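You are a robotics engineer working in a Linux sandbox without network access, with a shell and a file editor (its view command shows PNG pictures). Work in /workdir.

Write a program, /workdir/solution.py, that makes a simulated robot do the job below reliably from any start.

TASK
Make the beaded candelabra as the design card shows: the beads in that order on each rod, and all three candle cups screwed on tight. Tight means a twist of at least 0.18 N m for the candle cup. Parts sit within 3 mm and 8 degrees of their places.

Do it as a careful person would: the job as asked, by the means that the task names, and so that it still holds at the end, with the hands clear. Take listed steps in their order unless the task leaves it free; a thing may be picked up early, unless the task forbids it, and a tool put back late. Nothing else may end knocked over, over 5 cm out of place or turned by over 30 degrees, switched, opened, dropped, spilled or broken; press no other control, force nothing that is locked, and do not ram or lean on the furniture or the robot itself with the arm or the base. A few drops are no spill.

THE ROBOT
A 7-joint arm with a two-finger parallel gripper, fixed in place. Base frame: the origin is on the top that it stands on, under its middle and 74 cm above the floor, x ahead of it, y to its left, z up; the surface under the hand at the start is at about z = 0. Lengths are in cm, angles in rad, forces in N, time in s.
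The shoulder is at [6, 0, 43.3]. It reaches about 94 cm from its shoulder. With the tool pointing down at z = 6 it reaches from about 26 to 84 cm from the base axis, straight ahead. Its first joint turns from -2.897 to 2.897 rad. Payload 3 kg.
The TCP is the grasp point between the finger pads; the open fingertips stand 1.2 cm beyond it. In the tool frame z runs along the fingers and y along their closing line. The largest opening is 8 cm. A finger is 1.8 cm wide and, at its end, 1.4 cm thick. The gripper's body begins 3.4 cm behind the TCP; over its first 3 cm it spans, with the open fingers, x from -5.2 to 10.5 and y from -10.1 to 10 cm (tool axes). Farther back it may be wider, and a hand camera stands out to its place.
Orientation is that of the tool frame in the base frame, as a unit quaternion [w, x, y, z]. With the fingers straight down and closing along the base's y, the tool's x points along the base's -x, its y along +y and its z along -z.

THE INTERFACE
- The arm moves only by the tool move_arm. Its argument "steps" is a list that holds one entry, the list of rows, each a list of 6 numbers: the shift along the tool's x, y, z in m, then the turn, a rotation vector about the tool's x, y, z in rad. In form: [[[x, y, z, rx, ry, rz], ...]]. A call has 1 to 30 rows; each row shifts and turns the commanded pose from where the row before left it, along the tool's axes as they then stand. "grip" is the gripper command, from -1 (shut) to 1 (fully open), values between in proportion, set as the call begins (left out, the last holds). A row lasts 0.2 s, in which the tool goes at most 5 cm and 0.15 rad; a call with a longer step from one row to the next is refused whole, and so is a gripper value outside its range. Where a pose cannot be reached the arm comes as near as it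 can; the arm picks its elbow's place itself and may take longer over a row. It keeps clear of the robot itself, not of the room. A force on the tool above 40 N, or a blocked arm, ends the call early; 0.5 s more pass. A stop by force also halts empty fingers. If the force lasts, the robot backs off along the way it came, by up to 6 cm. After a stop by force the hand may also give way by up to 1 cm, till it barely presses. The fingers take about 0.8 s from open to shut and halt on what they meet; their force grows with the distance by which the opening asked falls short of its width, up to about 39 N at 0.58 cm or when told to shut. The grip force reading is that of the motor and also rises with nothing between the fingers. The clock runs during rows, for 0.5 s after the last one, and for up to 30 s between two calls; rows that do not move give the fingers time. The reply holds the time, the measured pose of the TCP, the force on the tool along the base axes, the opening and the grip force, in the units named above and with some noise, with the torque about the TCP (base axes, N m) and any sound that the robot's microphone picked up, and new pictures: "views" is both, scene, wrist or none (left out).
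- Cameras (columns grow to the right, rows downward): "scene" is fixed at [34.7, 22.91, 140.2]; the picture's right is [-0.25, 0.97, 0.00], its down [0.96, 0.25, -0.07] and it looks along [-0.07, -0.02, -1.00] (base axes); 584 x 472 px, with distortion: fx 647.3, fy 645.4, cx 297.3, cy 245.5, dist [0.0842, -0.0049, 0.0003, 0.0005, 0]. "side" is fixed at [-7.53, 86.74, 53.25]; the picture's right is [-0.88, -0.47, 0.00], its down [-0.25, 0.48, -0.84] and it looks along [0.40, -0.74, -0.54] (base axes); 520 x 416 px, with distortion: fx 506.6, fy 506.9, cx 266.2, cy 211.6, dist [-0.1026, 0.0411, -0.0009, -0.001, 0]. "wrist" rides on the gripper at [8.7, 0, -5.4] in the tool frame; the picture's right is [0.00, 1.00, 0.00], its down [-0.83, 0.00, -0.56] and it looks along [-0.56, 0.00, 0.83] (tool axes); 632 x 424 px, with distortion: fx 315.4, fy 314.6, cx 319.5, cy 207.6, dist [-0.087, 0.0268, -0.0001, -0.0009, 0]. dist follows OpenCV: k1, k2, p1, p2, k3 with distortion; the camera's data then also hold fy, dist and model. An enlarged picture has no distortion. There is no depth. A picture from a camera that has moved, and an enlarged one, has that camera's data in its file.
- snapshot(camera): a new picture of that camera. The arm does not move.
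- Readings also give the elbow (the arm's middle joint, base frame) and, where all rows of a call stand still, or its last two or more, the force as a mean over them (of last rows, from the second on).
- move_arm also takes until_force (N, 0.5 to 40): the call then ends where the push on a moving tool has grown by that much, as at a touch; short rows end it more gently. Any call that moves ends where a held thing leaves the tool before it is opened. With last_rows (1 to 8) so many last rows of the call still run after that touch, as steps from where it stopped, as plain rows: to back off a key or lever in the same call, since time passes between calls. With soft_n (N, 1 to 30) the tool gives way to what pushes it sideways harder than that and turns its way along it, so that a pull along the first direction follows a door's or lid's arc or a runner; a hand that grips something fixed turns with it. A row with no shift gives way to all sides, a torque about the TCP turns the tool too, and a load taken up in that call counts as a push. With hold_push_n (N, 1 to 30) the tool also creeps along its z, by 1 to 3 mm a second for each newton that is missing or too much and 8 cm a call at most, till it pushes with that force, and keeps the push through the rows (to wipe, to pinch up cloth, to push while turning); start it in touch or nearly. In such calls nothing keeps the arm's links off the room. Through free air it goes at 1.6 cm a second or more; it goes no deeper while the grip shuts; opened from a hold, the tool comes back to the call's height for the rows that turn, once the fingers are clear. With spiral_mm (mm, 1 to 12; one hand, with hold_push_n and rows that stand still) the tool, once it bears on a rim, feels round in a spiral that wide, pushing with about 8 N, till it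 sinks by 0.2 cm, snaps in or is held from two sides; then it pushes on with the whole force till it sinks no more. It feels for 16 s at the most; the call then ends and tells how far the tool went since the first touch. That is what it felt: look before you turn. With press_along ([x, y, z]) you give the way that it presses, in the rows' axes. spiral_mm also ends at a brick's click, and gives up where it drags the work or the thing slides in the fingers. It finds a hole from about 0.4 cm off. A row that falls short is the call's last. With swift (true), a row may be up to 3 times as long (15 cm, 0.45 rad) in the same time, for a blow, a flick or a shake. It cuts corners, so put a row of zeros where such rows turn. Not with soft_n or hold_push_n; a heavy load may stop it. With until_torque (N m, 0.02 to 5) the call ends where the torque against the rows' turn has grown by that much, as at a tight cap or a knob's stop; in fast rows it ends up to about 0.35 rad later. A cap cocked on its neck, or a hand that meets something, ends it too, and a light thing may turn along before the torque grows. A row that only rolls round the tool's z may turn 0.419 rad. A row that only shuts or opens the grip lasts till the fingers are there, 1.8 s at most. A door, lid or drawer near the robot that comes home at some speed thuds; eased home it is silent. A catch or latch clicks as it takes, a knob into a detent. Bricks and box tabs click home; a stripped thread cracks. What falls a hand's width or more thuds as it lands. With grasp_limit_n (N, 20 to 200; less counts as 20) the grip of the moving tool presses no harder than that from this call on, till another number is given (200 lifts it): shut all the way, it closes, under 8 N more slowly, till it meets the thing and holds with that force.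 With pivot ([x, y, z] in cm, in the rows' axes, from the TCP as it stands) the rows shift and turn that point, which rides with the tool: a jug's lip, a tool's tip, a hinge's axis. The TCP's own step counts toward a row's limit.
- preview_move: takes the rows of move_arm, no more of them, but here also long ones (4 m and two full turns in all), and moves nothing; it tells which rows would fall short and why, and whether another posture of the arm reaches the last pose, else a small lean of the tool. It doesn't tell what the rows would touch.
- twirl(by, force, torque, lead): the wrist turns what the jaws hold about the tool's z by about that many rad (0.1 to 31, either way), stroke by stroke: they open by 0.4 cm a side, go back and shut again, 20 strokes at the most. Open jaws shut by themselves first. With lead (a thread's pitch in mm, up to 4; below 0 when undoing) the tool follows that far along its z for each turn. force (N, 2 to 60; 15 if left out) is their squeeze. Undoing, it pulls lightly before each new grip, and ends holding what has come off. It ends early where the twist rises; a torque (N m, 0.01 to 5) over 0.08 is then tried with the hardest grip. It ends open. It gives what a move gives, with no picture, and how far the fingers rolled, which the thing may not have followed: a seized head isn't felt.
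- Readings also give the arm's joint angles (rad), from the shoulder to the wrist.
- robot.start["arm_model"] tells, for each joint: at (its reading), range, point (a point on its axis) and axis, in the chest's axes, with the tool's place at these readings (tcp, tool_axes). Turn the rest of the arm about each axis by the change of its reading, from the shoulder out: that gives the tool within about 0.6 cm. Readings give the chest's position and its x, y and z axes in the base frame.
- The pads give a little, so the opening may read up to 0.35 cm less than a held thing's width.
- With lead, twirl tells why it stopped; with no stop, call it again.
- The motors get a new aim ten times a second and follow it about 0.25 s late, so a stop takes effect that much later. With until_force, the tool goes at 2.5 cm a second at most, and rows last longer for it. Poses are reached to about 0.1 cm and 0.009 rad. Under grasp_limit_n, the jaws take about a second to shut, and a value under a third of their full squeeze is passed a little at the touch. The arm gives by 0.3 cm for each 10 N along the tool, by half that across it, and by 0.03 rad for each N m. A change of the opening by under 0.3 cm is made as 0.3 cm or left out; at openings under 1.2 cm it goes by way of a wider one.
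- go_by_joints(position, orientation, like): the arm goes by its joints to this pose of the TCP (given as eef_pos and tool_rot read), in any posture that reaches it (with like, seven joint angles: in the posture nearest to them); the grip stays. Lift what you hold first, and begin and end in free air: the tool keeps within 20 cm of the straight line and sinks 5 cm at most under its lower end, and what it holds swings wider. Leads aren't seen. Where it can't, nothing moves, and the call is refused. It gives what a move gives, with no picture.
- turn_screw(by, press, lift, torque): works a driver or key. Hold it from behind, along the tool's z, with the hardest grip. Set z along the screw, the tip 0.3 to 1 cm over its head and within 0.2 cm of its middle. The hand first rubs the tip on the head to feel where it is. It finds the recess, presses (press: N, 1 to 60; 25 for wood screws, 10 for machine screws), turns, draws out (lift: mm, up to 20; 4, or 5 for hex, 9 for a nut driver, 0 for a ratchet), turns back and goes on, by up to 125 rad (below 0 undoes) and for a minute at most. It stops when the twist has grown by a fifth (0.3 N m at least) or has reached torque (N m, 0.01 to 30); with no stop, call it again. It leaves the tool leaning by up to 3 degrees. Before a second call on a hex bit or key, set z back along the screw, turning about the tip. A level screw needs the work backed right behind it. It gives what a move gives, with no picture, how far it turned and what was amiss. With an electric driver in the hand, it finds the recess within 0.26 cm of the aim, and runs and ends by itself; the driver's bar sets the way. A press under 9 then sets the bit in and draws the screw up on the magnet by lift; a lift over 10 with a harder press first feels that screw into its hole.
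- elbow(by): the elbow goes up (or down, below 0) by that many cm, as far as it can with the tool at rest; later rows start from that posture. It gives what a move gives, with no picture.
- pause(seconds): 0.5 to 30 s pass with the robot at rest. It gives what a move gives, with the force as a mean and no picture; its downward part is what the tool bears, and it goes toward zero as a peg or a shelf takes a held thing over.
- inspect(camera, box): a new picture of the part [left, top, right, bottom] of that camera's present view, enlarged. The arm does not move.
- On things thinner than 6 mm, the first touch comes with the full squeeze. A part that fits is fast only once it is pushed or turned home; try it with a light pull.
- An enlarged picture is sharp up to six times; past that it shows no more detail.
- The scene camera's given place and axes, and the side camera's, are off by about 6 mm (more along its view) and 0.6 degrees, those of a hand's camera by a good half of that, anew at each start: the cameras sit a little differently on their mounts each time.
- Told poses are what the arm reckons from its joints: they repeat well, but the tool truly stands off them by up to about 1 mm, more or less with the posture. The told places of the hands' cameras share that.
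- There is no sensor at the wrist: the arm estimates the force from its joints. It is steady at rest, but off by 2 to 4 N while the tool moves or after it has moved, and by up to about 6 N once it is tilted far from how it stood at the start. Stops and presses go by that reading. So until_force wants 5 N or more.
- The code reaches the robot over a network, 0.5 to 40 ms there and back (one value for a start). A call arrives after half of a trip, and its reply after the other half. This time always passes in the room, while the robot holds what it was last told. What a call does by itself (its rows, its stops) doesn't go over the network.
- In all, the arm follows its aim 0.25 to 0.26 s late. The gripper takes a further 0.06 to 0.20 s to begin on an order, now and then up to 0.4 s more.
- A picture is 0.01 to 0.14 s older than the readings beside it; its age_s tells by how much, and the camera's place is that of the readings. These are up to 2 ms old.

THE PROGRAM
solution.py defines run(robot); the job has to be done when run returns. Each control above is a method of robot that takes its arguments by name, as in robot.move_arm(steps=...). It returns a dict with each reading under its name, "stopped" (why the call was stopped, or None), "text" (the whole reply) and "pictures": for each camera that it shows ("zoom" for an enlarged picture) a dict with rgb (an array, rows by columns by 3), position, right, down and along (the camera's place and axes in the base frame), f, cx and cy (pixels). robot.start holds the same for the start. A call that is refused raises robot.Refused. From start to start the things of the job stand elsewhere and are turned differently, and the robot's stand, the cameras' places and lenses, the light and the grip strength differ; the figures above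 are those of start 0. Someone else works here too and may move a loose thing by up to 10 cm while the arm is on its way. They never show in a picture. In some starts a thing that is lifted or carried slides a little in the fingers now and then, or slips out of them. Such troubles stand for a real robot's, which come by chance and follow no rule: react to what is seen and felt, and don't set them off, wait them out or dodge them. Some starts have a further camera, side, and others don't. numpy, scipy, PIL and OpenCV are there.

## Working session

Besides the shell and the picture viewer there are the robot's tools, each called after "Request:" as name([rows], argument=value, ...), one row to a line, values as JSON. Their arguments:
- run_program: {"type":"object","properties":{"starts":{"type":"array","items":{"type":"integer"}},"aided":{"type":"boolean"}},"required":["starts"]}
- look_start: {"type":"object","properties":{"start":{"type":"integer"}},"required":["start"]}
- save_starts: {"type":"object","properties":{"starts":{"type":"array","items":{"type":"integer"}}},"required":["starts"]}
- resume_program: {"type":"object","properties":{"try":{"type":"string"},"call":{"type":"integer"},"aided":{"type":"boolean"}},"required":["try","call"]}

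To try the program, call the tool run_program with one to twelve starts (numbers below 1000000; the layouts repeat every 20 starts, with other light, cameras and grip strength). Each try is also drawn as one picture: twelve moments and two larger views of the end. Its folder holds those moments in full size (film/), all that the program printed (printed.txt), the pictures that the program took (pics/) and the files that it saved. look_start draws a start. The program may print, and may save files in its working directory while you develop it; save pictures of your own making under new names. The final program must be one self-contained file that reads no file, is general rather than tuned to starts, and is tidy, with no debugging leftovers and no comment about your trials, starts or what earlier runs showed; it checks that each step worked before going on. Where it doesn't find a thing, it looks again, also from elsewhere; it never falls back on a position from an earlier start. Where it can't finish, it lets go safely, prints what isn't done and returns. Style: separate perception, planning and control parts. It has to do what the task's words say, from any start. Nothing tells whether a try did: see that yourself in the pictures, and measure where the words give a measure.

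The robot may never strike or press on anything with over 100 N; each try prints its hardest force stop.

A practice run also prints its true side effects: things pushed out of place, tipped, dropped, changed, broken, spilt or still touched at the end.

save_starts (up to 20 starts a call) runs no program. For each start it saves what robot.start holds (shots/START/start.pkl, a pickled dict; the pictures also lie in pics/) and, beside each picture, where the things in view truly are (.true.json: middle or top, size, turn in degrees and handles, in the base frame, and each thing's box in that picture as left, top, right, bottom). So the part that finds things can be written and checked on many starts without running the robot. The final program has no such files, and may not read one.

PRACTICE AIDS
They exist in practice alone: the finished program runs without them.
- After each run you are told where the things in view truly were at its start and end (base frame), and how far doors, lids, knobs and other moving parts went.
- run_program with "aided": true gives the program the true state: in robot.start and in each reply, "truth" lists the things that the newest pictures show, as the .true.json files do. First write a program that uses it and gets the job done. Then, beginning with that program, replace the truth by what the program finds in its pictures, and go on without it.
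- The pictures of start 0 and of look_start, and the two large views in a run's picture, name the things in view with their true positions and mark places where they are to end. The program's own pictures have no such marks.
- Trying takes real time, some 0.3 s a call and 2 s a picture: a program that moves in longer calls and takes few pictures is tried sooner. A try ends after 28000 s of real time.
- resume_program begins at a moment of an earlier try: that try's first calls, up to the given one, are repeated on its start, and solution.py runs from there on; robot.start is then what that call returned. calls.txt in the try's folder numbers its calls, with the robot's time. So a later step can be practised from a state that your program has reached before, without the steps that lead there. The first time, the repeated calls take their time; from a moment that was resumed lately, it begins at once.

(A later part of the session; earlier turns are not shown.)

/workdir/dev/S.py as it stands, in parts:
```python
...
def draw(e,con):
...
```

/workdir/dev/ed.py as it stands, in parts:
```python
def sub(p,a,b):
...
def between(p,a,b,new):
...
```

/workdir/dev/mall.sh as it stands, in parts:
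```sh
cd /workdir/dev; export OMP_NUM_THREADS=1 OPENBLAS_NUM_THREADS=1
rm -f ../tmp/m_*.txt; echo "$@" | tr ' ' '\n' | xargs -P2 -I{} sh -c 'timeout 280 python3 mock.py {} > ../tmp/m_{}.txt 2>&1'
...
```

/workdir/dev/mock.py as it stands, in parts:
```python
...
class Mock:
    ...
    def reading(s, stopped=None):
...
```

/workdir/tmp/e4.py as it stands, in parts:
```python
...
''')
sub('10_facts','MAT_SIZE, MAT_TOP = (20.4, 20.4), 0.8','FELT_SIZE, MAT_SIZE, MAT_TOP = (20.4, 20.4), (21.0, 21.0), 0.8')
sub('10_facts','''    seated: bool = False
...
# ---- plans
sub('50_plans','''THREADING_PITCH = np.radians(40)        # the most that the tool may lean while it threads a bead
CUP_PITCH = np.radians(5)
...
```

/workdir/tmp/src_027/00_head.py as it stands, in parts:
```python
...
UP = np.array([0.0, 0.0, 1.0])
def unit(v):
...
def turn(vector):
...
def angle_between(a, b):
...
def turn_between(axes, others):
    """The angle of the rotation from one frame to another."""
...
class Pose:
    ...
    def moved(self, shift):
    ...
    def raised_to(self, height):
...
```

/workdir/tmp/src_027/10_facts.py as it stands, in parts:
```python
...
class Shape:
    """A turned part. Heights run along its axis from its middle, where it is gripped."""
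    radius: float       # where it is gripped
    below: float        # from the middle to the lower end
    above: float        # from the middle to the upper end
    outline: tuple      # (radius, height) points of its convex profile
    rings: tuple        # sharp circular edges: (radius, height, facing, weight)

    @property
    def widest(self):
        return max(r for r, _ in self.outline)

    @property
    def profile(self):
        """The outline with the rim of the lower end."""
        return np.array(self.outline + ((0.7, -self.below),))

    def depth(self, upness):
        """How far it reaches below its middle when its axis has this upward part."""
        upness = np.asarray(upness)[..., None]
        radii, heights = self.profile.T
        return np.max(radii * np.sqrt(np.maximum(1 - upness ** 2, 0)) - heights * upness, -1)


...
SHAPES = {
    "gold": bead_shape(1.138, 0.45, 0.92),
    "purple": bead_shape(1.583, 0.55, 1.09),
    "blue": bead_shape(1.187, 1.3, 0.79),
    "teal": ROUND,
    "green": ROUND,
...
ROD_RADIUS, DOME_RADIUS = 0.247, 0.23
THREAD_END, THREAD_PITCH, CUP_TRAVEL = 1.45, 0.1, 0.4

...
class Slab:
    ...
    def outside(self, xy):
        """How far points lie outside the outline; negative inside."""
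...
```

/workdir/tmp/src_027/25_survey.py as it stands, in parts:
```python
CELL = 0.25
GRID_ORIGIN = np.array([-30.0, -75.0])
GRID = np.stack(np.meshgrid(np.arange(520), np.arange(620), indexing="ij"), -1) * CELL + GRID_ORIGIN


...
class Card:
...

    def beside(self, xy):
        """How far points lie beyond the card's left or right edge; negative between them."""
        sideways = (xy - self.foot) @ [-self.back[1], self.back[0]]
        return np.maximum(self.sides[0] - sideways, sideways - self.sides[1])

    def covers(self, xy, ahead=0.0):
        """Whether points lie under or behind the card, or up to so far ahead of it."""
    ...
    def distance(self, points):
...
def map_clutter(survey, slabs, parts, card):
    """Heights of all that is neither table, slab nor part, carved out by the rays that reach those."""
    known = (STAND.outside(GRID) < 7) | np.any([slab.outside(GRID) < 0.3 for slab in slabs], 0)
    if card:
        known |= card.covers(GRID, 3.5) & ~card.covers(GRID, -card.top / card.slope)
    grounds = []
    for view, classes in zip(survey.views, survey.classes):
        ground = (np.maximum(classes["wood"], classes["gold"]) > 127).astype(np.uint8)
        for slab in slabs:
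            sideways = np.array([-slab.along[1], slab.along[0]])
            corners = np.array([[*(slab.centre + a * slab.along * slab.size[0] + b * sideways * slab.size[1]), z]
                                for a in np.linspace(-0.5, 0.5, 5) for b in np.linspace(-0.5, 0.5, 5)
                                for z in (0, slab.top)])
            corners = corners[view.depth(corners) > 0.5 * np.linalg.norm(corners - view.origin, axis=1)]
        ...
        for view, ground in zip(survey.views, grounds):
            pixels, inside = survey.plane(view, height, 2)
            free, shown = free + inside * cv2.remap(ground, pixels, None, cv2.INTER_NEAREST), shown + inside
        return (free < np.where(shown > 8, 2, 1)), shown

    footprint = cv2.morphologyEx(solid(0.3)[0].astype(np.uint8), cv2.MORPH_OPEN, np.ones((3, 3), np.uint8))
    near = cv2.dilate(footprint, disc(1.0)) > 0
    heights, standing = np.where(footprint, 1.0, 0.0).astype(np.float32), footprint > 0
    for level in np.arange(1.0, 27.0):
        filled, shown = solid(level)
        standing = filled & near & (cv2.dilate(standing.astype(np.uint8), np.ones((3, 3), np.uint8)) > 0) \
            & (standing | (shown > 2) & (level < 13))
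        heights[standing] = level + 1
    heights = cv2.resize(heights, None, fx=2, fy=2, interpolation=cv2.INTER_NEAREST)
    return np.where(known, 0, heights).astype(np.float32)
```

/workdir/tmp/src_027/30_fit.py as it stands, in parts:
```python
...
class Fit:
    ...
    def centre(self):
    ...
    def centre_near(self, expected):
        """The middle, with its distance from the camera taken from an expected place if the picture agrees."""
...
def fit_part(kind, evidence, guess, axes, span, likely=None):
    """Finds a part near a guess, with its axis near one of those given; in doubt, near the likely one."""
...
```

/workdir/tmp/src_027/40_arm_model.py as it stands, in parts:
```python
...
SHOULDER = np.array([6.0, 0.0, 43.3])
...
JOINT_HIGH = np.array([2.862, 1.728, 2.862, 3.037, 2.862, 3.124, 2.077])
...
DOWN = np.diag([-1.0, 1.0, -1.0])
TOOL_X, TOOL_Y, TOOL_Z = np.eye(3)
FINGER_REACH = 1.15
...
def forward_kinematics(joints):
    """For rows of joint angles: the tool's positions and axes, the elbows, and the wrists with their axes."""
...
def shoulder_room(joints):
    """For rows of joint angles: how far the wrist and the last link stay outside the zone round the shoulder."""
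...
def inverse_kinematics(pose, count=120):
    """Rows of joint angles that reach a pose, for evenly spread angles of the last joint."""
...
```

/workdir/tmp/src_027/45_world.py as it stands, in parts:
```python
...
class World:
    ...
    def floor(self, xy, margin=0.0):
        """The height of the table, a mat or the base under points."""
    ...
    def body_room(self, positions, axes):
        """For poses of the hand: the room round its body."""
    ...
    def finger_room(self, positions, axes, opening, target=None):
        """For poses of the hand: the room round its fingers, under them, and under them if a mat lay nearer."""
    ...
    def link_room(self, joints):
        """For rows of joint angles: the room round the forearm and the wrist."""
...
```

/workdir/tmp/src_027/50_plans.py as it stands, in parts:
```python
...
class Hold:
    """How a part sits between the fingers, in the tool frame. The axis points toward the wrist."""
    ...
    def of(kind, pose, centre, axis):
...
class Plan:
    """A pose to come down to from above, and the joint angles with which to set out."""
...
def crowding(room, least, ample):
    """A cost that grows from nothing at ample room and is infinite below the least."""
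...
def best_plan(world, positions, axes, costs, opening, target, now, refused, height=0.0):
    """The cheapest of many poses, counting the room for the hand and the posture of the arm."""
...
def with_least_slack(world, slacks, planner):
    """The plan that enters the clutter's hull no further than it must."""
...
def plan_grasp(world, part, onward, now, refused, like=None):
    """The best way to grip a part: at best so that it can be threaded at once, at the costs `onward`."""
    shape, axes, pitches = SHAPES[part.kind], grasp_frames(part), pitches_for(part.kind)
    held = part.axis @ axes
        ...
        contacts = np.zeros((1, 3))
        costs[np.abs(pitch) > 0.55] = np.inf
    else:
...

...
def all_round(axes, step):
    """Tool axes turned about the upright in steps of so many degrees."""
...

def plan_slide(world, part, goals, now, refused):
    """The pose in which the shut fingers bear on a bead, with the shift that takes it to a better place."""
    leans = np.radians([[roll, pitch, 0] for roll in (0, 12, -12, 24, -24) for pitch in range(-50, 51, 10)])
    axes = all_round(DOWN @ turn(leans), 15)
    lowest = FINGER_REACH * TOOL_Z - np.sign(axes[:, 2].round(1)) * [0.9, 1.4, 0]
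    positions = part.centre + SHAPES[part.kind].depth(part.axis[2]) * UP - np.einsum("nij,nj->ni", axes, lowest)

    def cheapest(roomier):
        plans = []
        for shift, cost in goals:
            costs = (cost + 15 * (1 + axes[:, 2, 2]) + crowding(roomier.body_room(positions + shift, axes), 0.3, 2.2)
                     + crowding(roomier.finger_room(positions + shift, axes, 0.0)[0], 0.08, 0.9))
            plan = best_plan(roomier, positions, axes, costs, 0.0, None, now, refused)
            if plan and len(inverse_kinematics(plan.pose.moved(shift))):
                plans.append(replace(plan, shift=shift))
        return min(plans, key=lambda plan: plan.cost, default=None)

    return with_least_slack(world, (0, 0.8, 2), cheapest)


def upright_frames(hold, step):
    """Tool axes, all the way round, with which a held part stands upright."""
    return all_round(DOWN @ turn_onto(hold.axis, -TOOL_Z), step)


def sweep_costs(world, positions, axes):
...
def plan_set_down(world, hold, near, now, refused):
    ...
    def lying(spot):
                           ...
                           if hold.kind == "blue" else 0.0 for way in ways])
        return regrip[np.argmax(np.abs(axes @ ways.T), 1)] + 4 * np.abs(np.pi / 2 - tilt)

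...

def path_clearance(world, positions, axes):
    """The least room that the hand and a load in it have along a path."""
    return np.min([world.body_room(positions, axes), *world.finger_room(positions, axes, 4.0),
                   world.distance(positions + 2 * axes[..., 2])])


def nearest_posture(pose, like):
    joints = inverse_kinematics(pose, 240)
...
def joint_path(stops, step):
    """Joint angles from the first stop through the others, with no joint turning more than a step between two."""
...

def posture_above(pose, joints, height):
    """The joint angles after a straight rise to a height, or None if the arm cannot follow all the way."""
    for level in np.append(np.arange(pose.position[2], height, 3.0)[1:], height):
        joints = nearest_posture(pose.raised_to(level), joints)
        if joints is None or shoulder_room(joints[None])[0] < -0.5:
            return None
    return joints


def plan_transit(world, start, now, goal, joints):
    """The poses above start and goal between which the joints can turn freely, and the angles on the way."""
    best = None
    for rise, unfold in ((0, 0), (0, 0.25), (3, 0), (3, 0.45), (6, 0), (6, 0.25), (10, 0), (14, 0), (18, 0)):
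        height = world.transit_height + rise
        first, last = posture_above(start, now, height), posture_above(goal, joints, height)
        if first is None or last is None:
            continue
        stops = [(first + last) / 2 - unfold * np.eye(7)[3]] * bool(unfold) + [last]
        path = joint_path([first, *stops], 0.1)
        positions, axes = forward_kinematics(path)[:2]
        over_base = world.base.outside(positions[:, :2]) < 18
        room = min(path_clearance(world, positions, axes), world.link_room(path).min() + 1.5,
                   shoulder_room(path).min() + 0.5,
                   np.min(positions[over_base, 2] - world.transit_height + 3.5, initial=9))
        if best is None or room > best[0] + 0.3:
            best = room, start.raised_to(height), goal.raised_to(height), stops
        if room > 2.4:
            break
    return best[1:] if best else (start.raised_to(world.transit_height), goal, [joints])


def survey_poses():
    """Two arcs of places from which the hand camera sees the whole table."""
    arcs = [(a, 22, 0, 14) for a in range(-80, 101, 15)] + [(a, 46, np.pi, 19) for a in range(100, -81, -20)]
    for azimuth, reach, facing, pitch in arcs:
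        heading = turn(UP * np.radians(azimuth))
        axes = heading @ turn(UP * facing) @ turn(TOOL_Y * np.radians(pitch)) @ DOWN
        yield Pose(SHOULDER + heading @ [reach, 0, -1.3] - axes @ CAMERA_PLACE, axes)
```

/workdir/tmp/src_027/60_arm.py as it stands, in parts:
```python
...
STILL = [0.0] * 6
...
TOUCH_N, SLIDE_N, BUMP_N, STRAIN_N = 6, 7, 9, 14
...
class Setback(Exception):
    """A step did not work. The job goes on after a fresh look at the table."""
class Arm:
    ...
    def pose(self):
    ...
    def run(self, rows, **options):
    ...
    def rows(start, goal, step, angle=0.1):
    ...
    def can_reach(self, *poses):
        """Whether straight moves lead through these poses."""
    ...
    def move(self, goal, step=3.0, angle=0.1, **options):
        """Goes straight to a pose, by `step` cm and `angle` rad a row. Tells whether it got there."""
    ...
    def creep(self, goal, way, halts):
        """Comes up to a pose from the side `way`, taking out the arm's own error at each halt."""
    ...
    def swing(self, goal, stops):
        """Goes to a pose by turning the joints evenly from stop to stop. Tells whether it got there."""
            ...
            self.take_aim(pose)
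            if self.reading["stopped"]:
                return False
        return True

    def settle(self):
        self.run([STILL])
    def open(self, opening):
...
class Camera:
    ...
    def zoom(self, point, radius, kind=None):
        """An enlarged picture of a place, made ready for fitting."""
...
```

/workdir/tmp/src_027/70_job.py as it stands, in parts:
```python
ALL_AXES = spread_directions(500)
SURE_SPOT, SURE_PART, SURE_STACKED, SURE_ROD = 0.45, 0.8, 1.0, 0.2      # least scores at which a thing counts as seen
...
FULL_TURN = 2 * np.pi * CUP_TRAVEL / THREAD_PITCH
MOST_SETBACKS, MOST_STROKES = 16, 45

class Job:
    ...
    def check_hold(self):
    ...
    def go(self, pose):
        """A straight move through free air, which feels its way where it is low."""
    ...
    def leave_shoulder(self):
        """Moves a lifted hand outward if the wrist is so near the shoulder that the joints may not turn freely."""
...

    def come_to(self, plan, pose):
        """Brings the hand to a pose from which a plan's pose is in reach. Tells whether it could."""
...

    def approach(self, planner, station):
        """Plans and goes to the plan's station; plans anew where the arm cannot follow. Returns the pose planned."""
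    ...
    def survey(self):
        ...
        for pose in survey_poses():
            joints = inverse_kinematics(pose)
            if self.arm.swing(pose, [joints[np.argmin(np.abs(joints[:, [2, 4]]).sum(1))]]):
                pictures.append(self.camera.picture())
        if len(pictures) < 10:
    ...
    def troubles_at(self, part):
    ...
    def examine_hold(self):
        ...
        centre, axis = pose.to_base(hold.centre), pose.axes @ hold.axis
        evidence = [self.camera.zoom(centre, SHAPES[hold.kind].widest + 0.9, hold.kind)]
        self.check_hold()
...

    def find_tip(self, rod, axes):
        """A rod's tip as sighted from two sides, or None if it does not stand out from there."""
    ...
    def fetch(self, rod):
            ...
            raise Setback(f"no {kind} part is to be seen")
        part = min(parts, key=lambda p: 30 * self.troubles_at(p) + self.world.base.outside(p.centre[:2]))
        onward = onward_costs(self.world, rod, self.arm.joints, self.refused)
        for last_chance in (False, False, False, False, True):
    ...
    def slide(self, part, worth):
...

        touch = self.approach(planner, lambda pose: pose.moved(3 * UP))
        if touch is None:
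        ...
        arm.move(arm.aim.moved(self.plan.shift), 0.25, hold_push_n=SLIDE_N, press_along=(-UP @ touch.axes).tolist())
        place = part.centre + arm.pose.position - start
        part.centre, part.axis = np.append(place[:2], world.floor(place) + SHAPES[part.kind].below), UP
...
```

```bash
cd /workdir && for s in 23 33 34 36; do echo "== $s"; grep -B7 -A4 -E 'SLID' runs/027_start$s/printed.txt | grep -vE 'rod \[|^--' | cut -c1-190 | head -${N:-44}; done
```

```text
== 23
[808 913s] ==== fetch gold middle
[808 913s] onward [0.9 0.8 0.7 1.  0.3 0.1 0.2 0.6 0.3]
[809 914s] plan_grasp [ 22.24 -35.79   1.45] yaw -100 pitch -15 roll 0 cost 14.1 q [-0.1  0.2 -1.   2.9 -0.  -0.   0.7] 1.3s
[816 922s] d104 fit gold n1 c [ 22.18 -35.92   0.98] d [-0.07 -0.17  0.53] ax [ 0.01 -0.57  0.82] sc 2.05 0.4s
[816 922s] plan_grasp [ 22.17 -35.46   1.87] yaw 91 pitch 45 roll 0 cost 23.6 q [-0.9  0.1 -0.2  2.8 -2.5  0.5 -0.2] 0.6s
[816 922s] plan_slide [ 22.18 -35.61   3.31] yaw 90 pitch 50 roll 0 cost 14.1 q [-0.8  0.1 -0.3  2.8 -2.5  0.6 -0.2] 0.3s
[826 942s] creep True left [ 0.   -0.07  0.04] of 0.00 F [-1.3, 1.7, 2.7] tilt 0.004
[830 952s] SLID True worth 21.6 [ 22.18 -35.92   0.98] -> [ 16.67 -33.61   0.45]
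[831 953s] plan_grasp [ 16.46 -33.4    1.3 ] yaw -45 pitch 0 roll 0 cost 3.9 q [-1.7  0.   0.5  2.9 -0.   0.3 -0.5] 0.2s
[840 964s] d105 fit gold n1 c [ 16.16 -33.44   0.11] d [-0.5   0.16 -0.34] ax [-0.58 -0.8   0.12] sc 0.07 0.4s
[840 964s] Setback: the gold part is not where it was
[915 1020s] base [37.85  2.21] 86.1 sc 0.73 mount [ 0.35  0.25 -0.79  0.   -0.    0.  ] gold(21,-36)0.95 cup(41,29)0.94 cup(40,36)0.91 cup(38,-22)0.90 9.1s
[915 1020s] ==== fetch gold middle
[915 1020s] onward [0.9 0.8 0.8 0.7 0.5 0.3 0.3 0.7 0.5]
[916 1030s] plan_grasp [ 20.95 -35.69   1.53] yaw -105 pitch -20 roll 0 cost 14.6 q [-0.5  0.3 -0.3  2.5  2.3 -0.3 -1.3] 1.3s
[924 1039s] d107 fit gold n1 c [ 20.82 -35.47   0.92] d [-0.18  0.03  0.47] ax [-0.43 -0.1   0.9 ] sc 2.27 0.5s
[924 1039s] plan_grasp NONE 2.0s
[924 1039s] plan_slide [ 19.8  -35.88   3.43] yaw -78 pitch -30 roll -11 cost 9.7 q [ 0.5  0.8 -1.1  2.7  2.3  0.2 -1.4] 1.2s
[931 1062s] creep True left [0.02 0.07 0.01] of 0.00 F [-0.5, 0.2, 1.3] tilt 0.004
[935 1071s] SLID True worth inf [ 20.82 -35.47   0.92] -> [ 16.77 -31.48   0.45]
[936 1072s] plan_grasp [ 16.77 -31.48   1.3 ] yaw -90 pitch 0 roll 0 cost 1.1 q [-1.1 -0.  -0.2  2.9 -0.   0.2  0.3] 0.0s
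[945 1084s] d108 fit gold n1 c [ 17.42 -30.8    0.6 ] d [0.66 0.69 0.15] ax [ 0.36 -0.89  0.27] sc 0.01 0.5s
[945 1084s] Setback: the gold part is not where it was
[1020 1140s] base [37.85  2.2 ] 86.1 sc 0.73 mount [ 0.36  0.24 -0.79  0.   -0.    0.  ] gold(21,-36)0.95 cup(41,29)0.94 cup(40,36)0.91 cup(38,-22)0.90 9.8s
[1020 1140s] onward [0.9 0.8 0.8 0.7 0.5 0.3 0.3 0.7 0.5]
[1021 1152s] plan_grasp [ 20.98 -35.69   1.53] yaw -95 pitch -20 roll 0 cost 14.9 q [-0.4  0.3 -0.4  2.5  2.2 -0.2 -1.4] 0.9s
[1030 1161s] d110 fit gold n1 c [ 20.84 -35.45   0.87] d [-0.16  0.05  0.42] ax [-0.43 -0.08  0.9 ] sc 2.32 0.4s
[1030 1161s] plan_grasp NONE 1.9s
[1030 1161s] plan_slide [ 20.89 -35.65   3.13] yaw -75 pitch -30 roll 0 cost 9.4 q [ 0.2  0.4 -1.1  2.6  2.6  0.2 -2. ] 1.1s
[1035 1182s] creep True left [ 0.05 -0.01  0.01] of 0.00 F [-1.2, 0.5, 3.1] tilt 0.004
[1036 1182s] !! move_arm [17.2, -32.02, 1.51] [1.3, -3.1, 4.9] 0.0 ['out of reach, approached as far as the arm can: row 21 (row 21: joint 5 at its end (1 is at the shoulder); short by 0.1 c
[1039 1190s] SLID True worth inf [ 20.84 -35.45   0.87] -> [ 17.1  -31.81   0.45]
[1040 1192s] plan_grasp [ 17.1  -31.81   1.3 ] yaw -105 pitch 0 roll 0 cost 4.8 q [-1.3 -0.   0.1  2.9  0.   0.2  0.7] 0.2s
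[1050 1202s] d111 fit gold n1 c [ 17.66 -32.46   0.86] d [ 0.56 -0.65  0.41] ax [ 0.21 -0.93  0.29] sc 0.03 0.4s
[1050 1202s] Setback: the gold part is not where it was
[1125 1258s] base [37.85  2.21] 86.2 sc 0.73 mount [ 0.37  0.27 -0.78  0.   -0.    0.  ] cup(41,29)0.93 cup(40,36)0.91 cup(38,-22)0.90 gold(20,-36)0.83 9.8s
[1125 1258s] ==== fetch gold middle
[1125 1258s] onward [0.9 0.8 0.8 0.7 0.5 0.3 0.3 0.7 0.5]
[1126 1270s] plan_grasp [ 20.23 -35.69   1.53] yaw -95 pitch -20 roll 0 cost 14.2 q [-0.4  0.3 -0.5  2.5  2.2 -0.2 -1.4] 0.9s
[1135 1279s] d113 fit gold n1 c [ 20.19 -35.41   0.68] d [-0.06  0.09  0.23] ax [0.01 0.04 1.  ] sc 2.45 0.5s
[1135 1279s] plan_grasp [ 20.15 -35.76   1.54] yaw -95 pitch -20 roll 0 cost 14.2 q [-0.4  0.3 -0.5  2.5  2.2 -0.2 -1.4] 0.9s
[1135 1279s] plan_slide [ 20.17 -36.02   2.3 ] yaw -90 pitch -20 roll 0 cost 8.9 q [-0.4  0.3 -0.5  2.5  2.2 -0.1 -1.5] 2.5s
[1142 1304s] creep False left [ 0.   -0.01  0.07] of 0.00 F [-0.2, 1.9, 2.7] tilt 0.006
[1146 1314s] SLID True worth 12.2 [ 20.17 -35.57   0.46] -> [ 15.9  -31.29   0.45]
== 33
[522 583s] ==== fetch purple middle
[522 583s] onward [0.6 0.7 0.7 0.5 1.  0.2 0.2 0.3 0.4]
[523 585s] plan_grasp [24.28 -2.78  1.51] yaw -45 pitch 15 roll 0 cost 7.5 q [-1.4  0.4  1.2  2.7  2.6 -0.5 -2. ] 0.6s
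[532 594s] d072 fit purple n1 c [24.32 -2.97  0.9 ] d [-0.18  0.03  0.35] ax [0.04 0.21 0.98] sc 1.95 0.6s
[532 594s] plan_grasp NONE 4.1s
[532 594s] plan_slide [24.32 -1.84  3.08] yaw 180 pitch 0 roll -12 cost 5.4 q [-0.7  0.1  0.1  2.9 -2.6 -0.3 -1.1] 1.7s
[546 648s] creep True left [-0.01 -0.07  0.04] of 0.00 F [-0.3, 0.7, 1.4] tilt 0.004
[550 655s] SLID True worth inf [24.32 -2.97  0.9 ] -> [25.5  -0.19  0.55]
[551 656s] plan_grasp [25.57 -0.21  1.4 ] yaw 170 pitch -5 roll 0 cost 3.2 q [ 1.   0.2 -1.2  2.8 -2.6 -0.4 -0.6] 0.2s
[555 659s] d073 fit purple n1 c [26.02 -0.27  0.44] d [ 0.52 -0.07 -0.11] ax [-0.7   0.57  0.42] sc 0.01 0.5s
[555 659s] Setback: the purple part is not where it was
[557 660s] !! move_arm [27.04, -0.42, 24.81] [-0.3, -0.1, -0.6] 4.0 ['out of reach, approached as far as the arm can: row 2 (row 2: joint 5, 6 at its end (1 is at the shoulder); short by 2.6
[633 720s] onward [0.6 0.6 0.4 0.4 1.4 0.4 0.5 0.5 0.6]
[634 731s] plan_grasp [24.28 -3.03  1.51] yaw -45 pitch 15 roll 0 cost 7.5 q [-1.3  0.4  1.2  2.7  2.7 -0.5 -2.1] 0.7s
[643 741s] d075 fit purple n1 c [24.55 -3.17  0.88] d [0.05 0.08 0.33] ax [0.03 0.22 0.98] sc 1.95 0.5s
[643 741s] plan_grasp [24.3  -3.19  1.98] yaw 44 pitch 20 roll -8 cost 10.0 q [ 0.4  0.2 -0.1  2.8  2.6 -0.5 -3. ] 0.8s
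[643 741s] plan_slide [23.86 -3.16  2.98] yaw 180 pitch -10 roll 0 cost 5.8 q [-1.1  0.3  1.1  2.8  2.6 -0.5  0.5] 1.5s
[653 787s] creep False left [-0.03  0.01  0.08] of 0.00 F [0.0, -0.6, 1.4] tilt 0.006
[654 787s] !! move_arm [24.74, -1.21, 2.51] [-0.2, -0.6, 0.3] 0.0 ['stopped in row 11: the force on the tool passed its limit at 40 N (the readings are from after the stop); the commanded po
[657 794s] SLID True worth 8.0 [24.55 -3.16  0.91] -> [25.46 -1.22  0.55]
[658 795s] plan_grasp [25.62 -1.07  1.42] yaw 45 pitch -5 roll 0 cost 8.0 q [-0.2  0.  -0.1  2.9 -2.8 -0.2  1.7] 0.5s
[670 810s] d076 fit purple n1 c [24.93 -2.    0.5 ] d [-0.53 -0.77 -0.05] ax [-0.04 -0.03  1.  ] sc 1.89 0.5s
[670 810s] plan_grasp NONE 4.2s
[670 810s] plan_slide [24.92 -3.14  2.51] yaw 180 pitch 0 roll 12 cost 6.9 q [ 0.6  0.1 -0.2  2.9  2.5 -0.3  1. ] 1.4s
[684 864s] creep True left [-0.04  0.1   0.09] of 0.00 F [0.1, -1.4, -0.3] tilt 0.004
[688 870s] !! move_arm [21.87, -3.02, 14.46] [1.8, -0.5, -1.4] 0.01 ["out of reach, approached as far as the arm can: row 4 (row 4: the arm would meet the robot's body; short by 1.8 cm and 0
[688 872s] SLID True worth inf [24.92 -2.01  0.55] -> [22.06 -2.04  0.55]
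[689 873s] plan_grasp [22.19 -2.1   1.39] yaw 155 pitch -10 roll 0 cost 5.2 q [ 0.7  0.2 -1.   2.8 -2.7 -0.4 -0.3] 0.6s
[690 873s] !! move_arm [21.88, -3.01, 14.45] [1.9, -0.5, -1.3] 4.02 ["out of reach, approached as far as the arm can: row 1 (row 1: the arm would meet the robot's body; short by 2.3 cm and 0
[702 889s] d077 fit purple n1 c [21.98 -2.12  0.54] d [-0.08 -0.08 -0.01] ax [ 0.05 -0.04  1.  ] sc 1.98 0.5s
[702 889s] plan_grasp [22.12 -2.19  1.39] yaw 155 pitch -10 roll 0 cost 5.2 q [ 0.6  0.2 -1.   2.8 -2.7 -0.4 -0.3] 0.5s
== 34
[725 832s] onward [0.8 0.4 0.4 0.9 2.3 0.9 0.5 0.4 0.7]
[726 834s] plan_grasp NONE 1.8s
[726 834s] plan_look [ 22.5 -22.5  20.1] yaw -60 pitch 0 roll 0 cost 1.9 q [-1.8  0.3  1.   2.6  2.6 -0.4 -2.4] 0.1s
[734 844s] d100 fit gold n1 c [ 22.47 -22.64   0.77] d [-0.03 -0.14  0.32] ax [-0.48  0.06  0.88] sc 2.26 0.5s
[734 844s] plan_grasp [ 21.95 -22.52   1.85] yaw 11 pitch 5 roll -9 cost 15.5 q [-0.9  0.2  0.3  2.7  2.3 -0.3 -3.2] 1.6s
[734 844s] plan_slide [ 22.44 -22.58   2.96] yaw -90 pitch 0 roll 0 cost 7.3 q [-1.6  0.3  0.9  2.6  2.6 -0.4 -1.9] 1.3s
[741 865s] creep True left [-0.05  0.04  0.09] of 0.00 F [-2.1, 1.2, -1.7] tilt 0.003
[745 874s] SLID True worth 13.5 [ 22.44 -22.58   0.97] -> [ 18.29 -18.45   0.45]
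[746 876s] plan_grasp [ 18.29 -18.67   1.32] yaw -90 pitch -5 roll 0 cost 4.4 q [-1.6  0.1  0.8  2.8  2.7 -0.3 -1.9] 0.2s
[750 877s] d101 fit gold n1 c [ 18.46 -19.11   0.58] d [ 0.17 -0.66  0.13] ax [-0.04  0.02  1.  ] sc 2.42 0.6s
[750 877s] plan_grasp [ 18.46 -19.39   1.33] yaw -90 pitch -5 roll 0 cost 3.7 q [-1.6  0.1  0.8  2.8  2.6 -0.3 -1.9] 0.1s
[751 879s] plan_grasp [ 18.46 -19.39   1.33] yaw -90 pitch -5 roll 0 cost 3.7 q [-1.6  0.1  0.8  2.8  2.6 -0.3 -1.9] 0.0s
== 36
[968 1121s] ==== fetch gold middle
[968 1121s] onward [1.  1.  1.1 1.5 2.3 1.2 0.9 0.8 0.9]
[969 1123s] plan_grasp [ 33.25 -25.19   1.53] yaw -90 pitch -20 roll 0 cost 12.5 q [ 0.7  0.3 -1.3  2.9 -0.  -0.1  1.1] 0.3s
[977 1133s] d119 fit gold n1 c [ 33.24 -25.01   0.85] d [-0.01 -0.01  0.4 ] ax [-0.   -0.56  0.83] sc 1.93 0.4s
[977 1133s] plan_grasp [ 33.24 -25.21   1.87] yaw -90 pitch -20 roll -0 cost 19.0 q [ 0.7  0.3 -1.3  2.9 -0.  -0.1  1.1] 0.3s
[977 1133s] plan_slide [ 32.49 -25.34   3.62] yaw 86 pitch 19 roll 23 cost 9.0 q [-0.4  0.1 -0.2  2.7 -0.8  0.7 -1.4] 0.8s
[987 1165s] creep True left [0.04 0.04 0.02] of 0.00 F [0.5, 0.9, 0.7] tilt 0.002
[991 1174s] SLID True worth 17.0 [ 33.24 -24.98   0.89] -> [ 38.75 -27.35   0.45]
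[992 1175s] plan_grasp [ 38.75 -27.35   1.3 ] yaw -120 pitch 0 roll 0 cost 3.6 q [-0.7  0.2  0.   2.6 -0.   0.3  1.4] 0.2s
[1001 1184s] d120 fit gold n1 c [ 38.33 -27.77   0.71] d [-0.42 -0.42  0.26] ax [-0.93  0.05  0.37] sc 0.07 0.5s
[1001 1184s] Setback: the gold part is not where it was
[1077 1239s] base [32.64 12.89] 95.6 sc 0.74 mount [-0.02  0.27  0.43  0.    0.    0.  ] cup(41,-17)0.95 gold(33,-25)0.93 cup(41,40)0.91 cup(41,47)0.85 10.3s
[1077 1239s] ==== fetch gold middle
[1077 1239s] onward [1.  1.  1.1 1.3 2.4 1.3 1.1 1.  1. ]
[1078 1250s] plan_grasp [ 33.25 -25.19   1.53] yaw -90 pitch -20 roll 0 cost 12.2 q [-0.1  0.3 -0.3  2.5  2.3 -0.3 -1.1] 0.4s
[1086 1258s] d122 fit gold n1 c [ 33.28 -25.03   0.85] d [ 0.03 -0.03  0.4 ] ax [-0.   -0.56  0.83] sc 1.92 0.5s
[1086 1258s] plan_grasp [ 33.28 -25.23   1.87] yaw -90 pitch -20 roll -0 cost 18.8 q [-0.1  0.3 -0.3  2.5  2.3 -0.3 -1.1] 0.3s
[1086 1258s] plan_slide [ 32.52 -25.36   3.62] yaw 86 pitch 19 roll 23 cost 9.0 q [-0.4  0.1 -0.2  2.7 -0.8  0.7 -1.4] 1.1s
[1096 1284s] creep True left [0.03 0.04 0.02] of 0.00 F [1.0, 1.3, 2.0] tilt 0.003
[1100 1294s] SLID True worth 16.8 [ 33.28 -25.     0.89] -> [ 38.79 -27.28   0.45]
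[1101 1295s] plan_grasp [ 38.69 -27.66   1.38] yaw 75 pitch 10 roll 0 cost 5.1 q [-0.4  0.2 -0.3  2.7 -0.4  0.3 -1.6] 0.2s
[1107 1299s] d123 fit gold n1 c [ 38.03 -26.21   0.44] d [-0.76  1.07 -0.01] ax [-0.99  0.04  0.11] sc 0.14 0.5s
[1107 1299s] Setback: the gold part is not where it was
[1184 1355s] base [32.66 12.9 ] 95.6 sc 0.74 mount [-0.02  0.27  0.42  0.    0.    0.  ] cup(41,-17)0.95 gold(33,-25)0.93 cup(41,40)0.91 cup(41,47)0.85 10.6s
[1184 1355s] ==== fetch gold middle
[1184 1355s] onward [1.  1.  1.1 1.3 2.4 1.3 1.1 1.  1. ]
[1185 1366s] plan_grasp [ 33.25 -25.19   1.53] yaw -90 pitch -20 roll 0 cost 12.2 q [-0.1  0.3 -0.3  2.5  2.3 -0.3 -1.1] 0.4s
[1193 1374s] d125 fit gold n1 c [ 33.25 -25.03   0.89] d [-0.   -0.03  0.44] ax [-0.01 -0.56  0.83] sc 1.94 0.5s
[1193 1374s] plan_grasp [ 33.24 -25.25   1.88] yaw -91 pitch -20 roll -0 cost 18.8 q [-0.1  0.3 -0.3  2.5  2.3 -0.3 -1.1] 0.3s
[1193 1374s] plan_slide [ 32.49 -25.39   3.62] yaw 86 pitch 19 roll 23 cost 8.8 q [-0.4  0.1 -0.2  2.7 -0.8  0.7 -1.4] 0.7s
[1203 1397s] creep True left [0.02 0.04 0.04] of 0.00 F [0.3, 1.9, 2.0] tilt 0.003
[1207 1406s] SLID True worth 16.8 [ 33.25 -25.03   0.89] -> [ 38.72 -27.15   0.45]
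[1208 1407s] plan_grasp [ 38.72 -27.15   1.3 ] yaw -115 pitch 0 roll 0 cost 7.4 q [-0.7  0.2 -0.   2.6  0.   0.3  1.3] 0.4s
[1217 1416s] d126 fit gold n1 c [ 38.11 -26.21  -0.01] d [-0.61  0.94 -0.46] ax [-0.95  0.07  0.29] sc 0.18 0.5s
[1217 1416s] Setback: the gold part is not where it was
[1293 1472s] base [32.65 12.9 ] 95.6 sc 0.74 mount [-0.03  0.28  0.43  0.    0.    0.  ] cup(41,-17)0.96 gold(33,-25)0.93 cup(41,40)0.91 cup(41,47)0.85 10.6s
[1293 1472s] ==== fetch gold middle
[1293 1472s] onward [1.  1.  1.1 1.3 2.4 1.3 1.1 1.  1. ]
[1294 1483s] plan_grasp [ 33.25 -25.19   1.53] yaw -90 pitch -20 roll 0 cost 12.2 q [-0.1  0.3 -0.3  2.5  2.3 -0.3 -1.1] 0.4s
[1302 1491s] d128 fit gold n1 c [ 33.25 -25.04   0.83] d [-0.   -0.04  0.38] ax [-0.01 -0.56  0.83] sc 1.94 0.5s
[1302 1491s] plan_grasp [ 33.25 -25.22   1.87] yaw -91 pitch -20 roll 0 cost 18.8 q [-0.1  0.3 -0.3  2.5  2.3 -0.3 -1.1] 0.3s
[1302 1491s] plan_slide [ 32.49 -25.36   3.62] yaw 86 pitch 19 roll 23 cost 9.0 q [-0.4  0.1 -0.2  2.7 -0.8  0.7 -1.4] 0.9s
[1312 1515s] creep True left [-0.   -0.04  0.  ] of 0.00 F [-0.6, 1.7, 1.9] tilt 0.003
[1316 1525s] SLID True worth 16.8 [ 33.25 -25.     0.89] -> [ 38.92 -27.33   0.45]
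```

```bash
cd /workdir && cat dev/ed.py; cat runs/027_start*/printed.txt | grep -B1 '\] hold' | grep ' fit ' | awk '{k=$5; for(i=1;i<=NF;i++) if($i=="sc") print k,$(i+1)}' | sort -k1,1 -k2,2n | awk '{a[$1]=a[$1]" "$2; n[$1]++} END{for(k in a){split(a[k],v," "); print k,n[k],"min",v[1],v[2],v[3],"10%",v[int(n[k]/10)],"med",v[int(n[k]/2)]}}'; grep -B3 'cannot be made out' runs/027_start*/printed.txt | cut -c1-200; cat tmp/x_slide.py | cut -c1-200
```

```text
def sub(p,a,b):
    p='/workdir/src/'+p+'.py' if '/' not in p else p
    s=open(p).read(); assert s.count(a)==1,(p,s.count(a),a); open(p,'w').write(s.replace(a,b))
def between(p,a,b,new):
    p='/workdir/src/'+p+'.py' if '/' not in p else p
    s=open(p).read(); i=s.index(a); j=s.index(b,i) if b else len(s); open(p,'w').write(s[:i]+new+s[j:])
gold 143 min 1.52 1.54 1.68 10% 2.07 med 2.25
purple 48 min 1.04 1.05 1.29 10% 1.36 med 1.71
cup 63 min 1.20 2.41 2.49 10% 2.52 med 2.66
teal 52 min 1.05 1.15 1.18 10% 1.31 med 1.65
green 53 min 0.94 1.02 1.03 10% 1.06 med 1.60
blue 78 min 0.92 1.08 1.52 10% 1.68 med 1.92
runs/027_start39/printed.txt-[1312 1518s] plan_grasp [40.48 37.47  3.72] yaw 80 pitch 5 roll 0 cost 0.3 q [ 0.9  0.3 -0.1  2.3 -0.   0.6 -0.5] 0.0s
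runs/027_start39/printed.txt-[1315 1523s] creep True left [0.01 0.   0.07] of 0.00 F [-1.0, 0.7, 0.2] tilt 0.004
runs/027_start39/printed.txt-[1321 1529s] d138 fit cup n1 c [40.17 37.88 18.48] d [-0.27  0.44  0.04] ax [ 0.12 -0.9   0.43] sc 0.55 0.3s
runs/027_start39/printed.txt:[1321 1529s] Setback: the cup part cannot be made out between the fingers


def work(j):
    j.let_go(); j.survey(); b = j.world.base.centre
    near = lambda xy: min(j.world.parts, key=lambda p: np.linalg.norm(p.centre[:2] - xy))
    if abs(b[1] + 3.6) < 1 and b[0] < 33: todo = [((0, -24.5), 0), ((53.2, 13.4), 1)]
    elif abs(b[1] - 13.5) < 1: todo = [((24.2, -3), 0), ((27.9, 30.1), 1)]
    else: todo = [((17.5, 17.2), 0), ((69.7, -22), 0)]
    for xy, force in todo:
        try:
            p = near(xy); say('==== try', p)
            if force:
                j.study(p, np.zeros(9)); j.lift(); j.slide(p)
            j.pick(p, np.zeros(9)); j.examine_hold(); j.set_down()
        except Setback as e:
            print('Setback:', e); j.let_go()
Job.work = work
```

```bash
cd /workdir/dev && cat > ../tmp/e6.py <<'EOF'
import sys; sys.path.insert(0,'/workdir/dev')
from ed import *
# ---- walls
sub('25_survey','''    heights = cv2.resize(heights, None, fx=2, fy=2, interpolation=cv2.INTER_NEAREST)
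    return np.where(known, 0, heights).astype(np.float32)
''','''    heights = np.where(known, 0, cv2.resize(heights, None, fx=2, fy=2, interpolation=cv2.INTER_NEAREST))
    topless = heights >= HIGHEST_SEEN
    if card:
        topless |= ((GRID - card.foot) @ card.back > card.depth) & (card.beside(GRID) < 12)
    heights[topless & (np.linalg.norm(GRID - SHOULDER[:2], axis=-1) > SURVEY_SWEEP)] = WALL_HEIGHT
    return heights.astype(np.float32)
''')
sub('25_survey','np.arange(1.0, 27.0)','np.arange(1.0, HIGHEST_SEEN)')
sub('25_survey','~card.covers(GRID, -card.top / card.slope)','~card.covers(GRID, -card.depth)')
sub('25_survey','''    """Heights of all that is neither table, slab nor part, carved out by the rays that reach those."""
''','''    """Heights of all that is neither table, slab nor part, carved out by the rays that reach those.

    What shows no top, or lies behind the card, counts as a wall, unless the hand has passed over it.
    """
''')
sub('25_survey','''    def beside(self, xy):''','''    @property
    def depth(self):
        return self.top / self.slope

    def beside(self, xy):''')
sub('25_survey','''CELL = 0.25
''','''CELL = 0.25
HIGHEST_SEEN, WALL_HEIGHT = 27.0, 200.0
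SURVEY_SWEEP = 50.0     # the hand stays this near the shoulder's axis while it looks over the table
''')
# ---- transit
between('50_plans','def path_clearance','def nearest_posture','''def path_clearance(world, positions, axes):
    """For the poses along a path: the room that the hand and a load in it have."""
    return np.min([world.body_room(positions, axes), *world.finger_room(positions, axes, 4.0),
                   world.distance(positions + 2 * axes[..., 2])], 0)


''')
between('50_plans','def posture_above','def survey_poses','''def posture_above(pose, joints, height):
    """The joint angles after a straight rise to a height, or None if the arm cannot follow all the way."""
    for level in np.append(np.arange(pose.position[2], height, 3.0)[1:], height):
        joints = nearest_posture(pose.raised_to(level), joints)
        if joints is None or shoulder_room(joints[None])[0] < -0.5:
            return None
    return joints


def swing_cost(world, stops):
    """How tight a turn of the joints is; infinite if it comes nearer to things than its own ends do."""
    path = np.vstack([stops[0], joint_path(stops, 0.06)])
    positions, axes = forward_kinematics(path)[:2]
    over_base = np.where(world.base.outside(positions[:, :2]) < 18, positions[:, 2] - world.transit_height + 3.5, 9)
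    rooms = np.min([path_clearance(world, positions, axes), world.link_room(path) + 1.5, over_base], 0)
    if rooms.min() < min(1.5, rooms[0], rooms[-1]) - 0.3:
        return np.inf
    return max(3 - rooms.min(), 0) + max(1.9 - shoulder_room(path).min(), 0)


def plan_transit(world, start, now, goal, joints):
    """The poses above start and goal between which the joints can turn freely and the angles on the way, or None."""
    best, least = None, np.inf
    for rise in (0, 3, 6, 10, 14, 18):
        height = world.transit_height + rise
        first = now if start.position[2] > height - 0.5 else posture_above(start, now, height)
        last = posture_above(goal, joints, height)
        for bend in (0, -0.25, 0.25, -0.45, 0.6) if first is not None and last is not None else ():
            middle, cost = (first + last) / 2, 0.04 * rise + 1.2 * abs(bend)
            middle[3] = min(middle[3] + bend, JOINT_HIGH[3] - 0.05)     # the elbow bent more, or less, on the way
            stops = [middle, last] if bend else [last]
            if cost < least:
                cost += swing_cost(world, [first, *stops])
            if cost < least:
                best, least = (start.raised_to(height), goal.raised_to(height), stops), cost
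    return best


''')
between('70_job','    def come_to(','    def approach(','''    def travel(self, pose, joints):
        """Lifts the hand and takes it by the joints to a place above a pose. Tells whether it got there."""
        arm, height = self.arm, self.world.transit_height
        for _ in range(4):
            if arm.aim.position[2] < height - 0.5:
                arm.move(arm.aim.raised_to(height))
            self.leave_shoulder()
            self.check_hold()
            transit = plan_transit(self.world, arm.aim, arm.joints, pose, joints)
            if transit is None:
                break
            first, last, stops = transit
            height = first.position[2]
            if arm.aim.position[2] > height - 0.5:
                return arm.swing(last, stops)
        return False

    def come_to(self, plan, pose):
        """Brings the hand to a pose from which a plan's pose is in reach. Tells whether it could."""
        arm, ready = self.arm, False
        if np.linalg.norm((pose.position - arm.aim.position)[:2]) < 10 and turn_between(pose.axes, arm.aim.axes) < 0.45:
            share = np.linspace(0, 1, 8)[1:, None]
            spin = Rotation.from_matrix(arm.aim.axes.T @ pose.axes).as_rotvec()
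            rooms = path_clearance(self.world, arm.aim.position + share * (pose.position - arm.aim.position),
                                   arm.aim.axes @ turn(share * spin))
            ready = rooms.min() > 0.3 and arm.can_reach(pose, plan.pose)
        ready = ready or self.travel(pose, plan.joints) and arm.can_reach(pose, plan.pose)
        self.check_hold()
        if ready:
            self.go(pose)
        return ready

''')
sub('70_job','''            joints = inverse_kinematics(pose)
            if self.arm.swing(pose, [joints[np.argmin(np.abs(joints[:, [2, 4]]).sum(1))]]):
''','''            joints = min(inverse_kinematics(pose), key=lambda q: abs(q[2]) + abs(q[4]))
            if self.world and not pictures and not self.travel(pose, joints):
                continue
            if self.arm.swing(pose, [joints]):
''')
sub('60_arm','''            if self.reading["stopped"]:
                return False
        return True

    def settle''','''            if "force" in (self.reading["stopped"] or ""):
                raise Setback("the arm has met something on its way")
            if self.reading["stopped"]:
                return False
        return True

    def settle''')
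# ---- leaning cups
sub('50_plans','costs[np.abs(pitch) > 0.55] = np.inf','costs[np.abs(pitch) > 1.35] = np.inf')
sub('50_plans','4 * np.abs(np.pi / 2 - tilt)','4 * np.abs(tilt - (CUP_LEAN if hold.kind == "cup" else np.pi / 2))')
sub('10_facts','''THREAD_END, THREAD_PITCH''','''CUP_LEAN = 0.65         # the tilt of a cup that rests on its foot and its pan
THREAD_END, THREAD_PITCH''')
# ---- hold, ghosts
between('70_job','        evidence = [self.camera.zoom(centre, SHAPES[hold.kind].widest + 0.9','    def find_tip','''        for span in (0.6, 1.6):
            evidence = [self.camera.zoom(centre, SHAPES[hold.kind].widest + span + 0.3, hold.kind)]
            self.check_hold()
            fit = fit_part(hold.kind, evidence, centre, ALL_AXES[angle_between(ALL_AXES, axis) < 1.6], span, axis)
            if fit.score > SURE_PART:
                self.hold = Hold.of(hold.kind, self.arm.pose, fit.centre_near(centre), fit.axis)
                return
        raise Setback(f"the {hold.kind} part cannot be made out between the fingers")

''')
sub('70_job','''        part = min(parts, key=lambda p: 30 * self.troubles_at(p) + self.world.base.outside(p.centre[:2]))
''','''        part = min(parts, key=lambda p: 30 * self.troubles_at(p) + 60 * (p.score < SURE_SPOT)
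                   + self.world.base.outside(p.centre[:2]))
''')
sub('70_job','MOST_SETBACKS, MOST_STROKES = 16, 45','MOST_SETBACKS, MOST_STROKES = 24, 45')
# ---- slides
between('50_plans','def plan_slide','def upright_frames','''def plan_slide(world, part, goals, now, refused):
    """The pose in which the shut fingers bear on a bead once it lies flat, with the shift to a better place."""
    leans = np.radians([[roll, pitch, 0] for roll in (0, 12, -12, 24, -24) for pitch in range(-50, 51, 10)])
    axes, half = all_round(DOWN @ turn(leans), 15), SHAPES[part.kind].above
    lowest = FINGER_REACH * TOOL_Z - np.sign(axes[:, 2].round(1)) * [0.9, 1.4, 0]
    mouth = np.append((part.centre + half * part.axis)[:2], world.floor(part.centre, -0.3) + 2 * half)
    positions = mouth - np.einsum("nij,nj->ni", axes, lowest)
    failed = [unit(plan.shift) for plan in refused if plan.joints is None and plan.shift is not None
              and np.linalg.norm((plan.pose.position - mouth)[:2]) < 3.5]

    def cheapest(roomier):
        plans = []
        for shift, cost in goals:
            costs = (cost + sum(5 + 3 * (unit(shift) @ way > 0.8) for way in failed) + 15 * (1 + axes[:, 2, 2])
                     + crowding(roomier.body_room(positions + shift, axes), 0.3, 2.2)
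                     + crowding(roomier.finger_room(positions + shift, axes, 0.0)[0], 0.08, 0.9))
            plan = best_plan(roomier, positions, axes, costs, 0.0, None, now, refused)
            if plan and len(inverse_kinematics(plan.pose.moved(shift))):
                plans.append(replace(plan, shift=shift))
        return min(plans, key=lambda plan: plan.cost, default=None)

    return with_least_slack(world, (0, 0.8, 2), cheapest)


''')
between('70_job','        touch = self.approach(planner, lambda pose: pose.moved(3 * UP))','        place = part.centre + arm.pose.position - start','''        touch = self.approach(planner, lambda pose: pose.moved(4 * UP))
        if touch is None:
            return False
        self.refused.append(Plan(touch, shift=self.plan.shift))
        arm.open(0)
        arm.creep(touch, UP, (1.5, 1.0))
        start = arm.pose.position
        arm.draw(self.plan.shift)
''')
sub('60_arm','''    def settle(self):''','''    def draw(self, shift):
        """Sinks till the fingertips bear on something and keeps that push through a level shift."""
        goal = self.aim.moved(shift)
        self.run([STILL] * 6 + self.rows(self.aim, goal, 0.26), hold_push_n=SLIDE_N, until_force=3 * SLIDE_N,
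                 press_along=(-UP @ goal.axes).tolist())
        self.aim = self.pose

    def settle(self):''')
EOF
python3 ../tmp/e6.py && cd .. && grep -n "path_clearance" src/*.py && grep -n "stopped" runs/027_start42/printed.txt | head -5 | cut -c1-300; grep -h '!!' runs/02[3-7]*/printed.txt | sed -E 's/^\[[0-9]+ [0-9]+s\] !! //; s/\[[-0-9., ]+\] \[[-0-9., ]+\] [0-9.]+//; s/[0-9.]+/N/g' | cut -c1-150 | sort | uniq -c | sort -rn | head -20
```

```text
src/50_plans.py:318:def path_clearance(world, positions, axes):
src/50_plans.py:349:    rooms = np.min([path_clearance(world, positions, axes), world.link_room(path) + 1.5, over_base], 0)
src/70_job.py:119:            rooms = path_clearance(self.world, arm.aim.position + share * (pose.position - arm.aim.position),
102:[311 342s] !! go_by_joints [64.35, -18.06, 33.95] [0.1, -0.6, -2.8] 3.9 ['stopped: the force on the tool passed its limit at 96 N (the readings are from after the stop); the commanded pose is now the measured one']
104:[313 346s] !! go_by_joints [64.4, -18.1, 37.12] [-0.8, -0.5, -0.8] 3.9 ['stopped: the force on the tool passed its limit at 40 N (the readings are from after the stop); the commanded pose is now the measured one']
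106:[315 348s] !! go_by_joints [64.61, -18.03, 37.29] [1.2, -0.1, -1.8] 3.9 ['stopped: the force on the tool passed its limit at 41 N (the readings are from after the stop); the commanded pose is now the measured one']
108:[317 351s] !! go_by_joints [64.86, -18.38, 37.9] [0.5, -2.1, -1.0] 3.9 ['stopped: the force on the tool passed its limit at 68 N (the readings are from after the stop); the commanded pose is now the measured one']
112:[327 368s] !! go_by_joints [48.1, -30.88, 79.37] [-3.2, 4.7, 1.9] 3.9 ['stopped: the force on the tool passed its limit at 55 N (the readings are from after the stop); the commanded pose is now the measured one']
   2209 move_arm  ['hardest press of base, trunk or arm so far: N N']
    164 go_by_joints  ['hardest press of base, trunk or arm so far: N N']
     61 go_by_joints  ['stopped: the force on the tool passed its limit at N N (the readings are from after the stop); the commanded pose is now the measured 
     23 preview_move None None None ['would fall short: row N (row N: joint N at its end (N is at the shoulder); short by N cm and N rad; another posture of t
     23 move_arm  ['heard: thud']
     10 move_arm  ['out of reach, approached as far as the arm can: row N (row N: joint N, N at its end (N is at the shoulder); short by N cm and N rad)']
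      9 move_arm  ["out of reach, approached as far as the arm can: row N (row N: the arm would meet the robot's body; short by N cm and N rad)"]
      8 move_arm  ['stopped in row N: the held thing left the tool; the commanded pose is now the measured one']
      6 preview_move None None None ["would fall short: row N, N (row N: the arm would meet the robot's body; short by N cm and N rad; another posture of the 
      6 preview_move None None None ["would fall short: row N (row N: the arm would meet the robot's body; short by N cm and N rad; another posture of the arm
      6 move_arm  ['the wrist leant on something, up to N N']
      6 move_arm  ['hardest press of base, trunk or arm so far: N N', "stopped in row N: the force on the tool changed by as much as was asked; the commanded 
      5 move_arm  ['hardest press of base, trunk or arm so far: N N', 'stopped in row N: the torque grew by the amount asked; the commanded pose is now the me
      5 go_by_joints  ['the wrist leant on something, up to N N', 'stopped: the arm was blocked (hand on something outside); the commanded pose is now the mea
      4 move_arm  ['stopped in row N: the force on the tool passed its limit at N N (the readings are from after the stop); the commanded pose is now the meas
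      4 move_arm  ['out of reach, approached as far as the arm can: row N (row N: joint N at its end (N is at the shoulder); short by N cm and N rad)']
      3 preview_move None None None ['would fall short: row N, N (row N: joint N at its end (N is at the shoulder); short by N cm and N rad; another posture o
      3 preview_move None None None ['would fall short: row N (row N: joint N, N at its end (N is at the shoulder); short by N cm and N rad; another posture o
      3 move_arm  ['the forearm leant on something, up to N N', 'hardest press of base, trunk or arm so far: N N']
      2 move_arm  ['the forearm leant on something, up to N N', 'hardest press of base, trunk or arm so far: N N', 'stopped in row N: the arm was blocked (for
```

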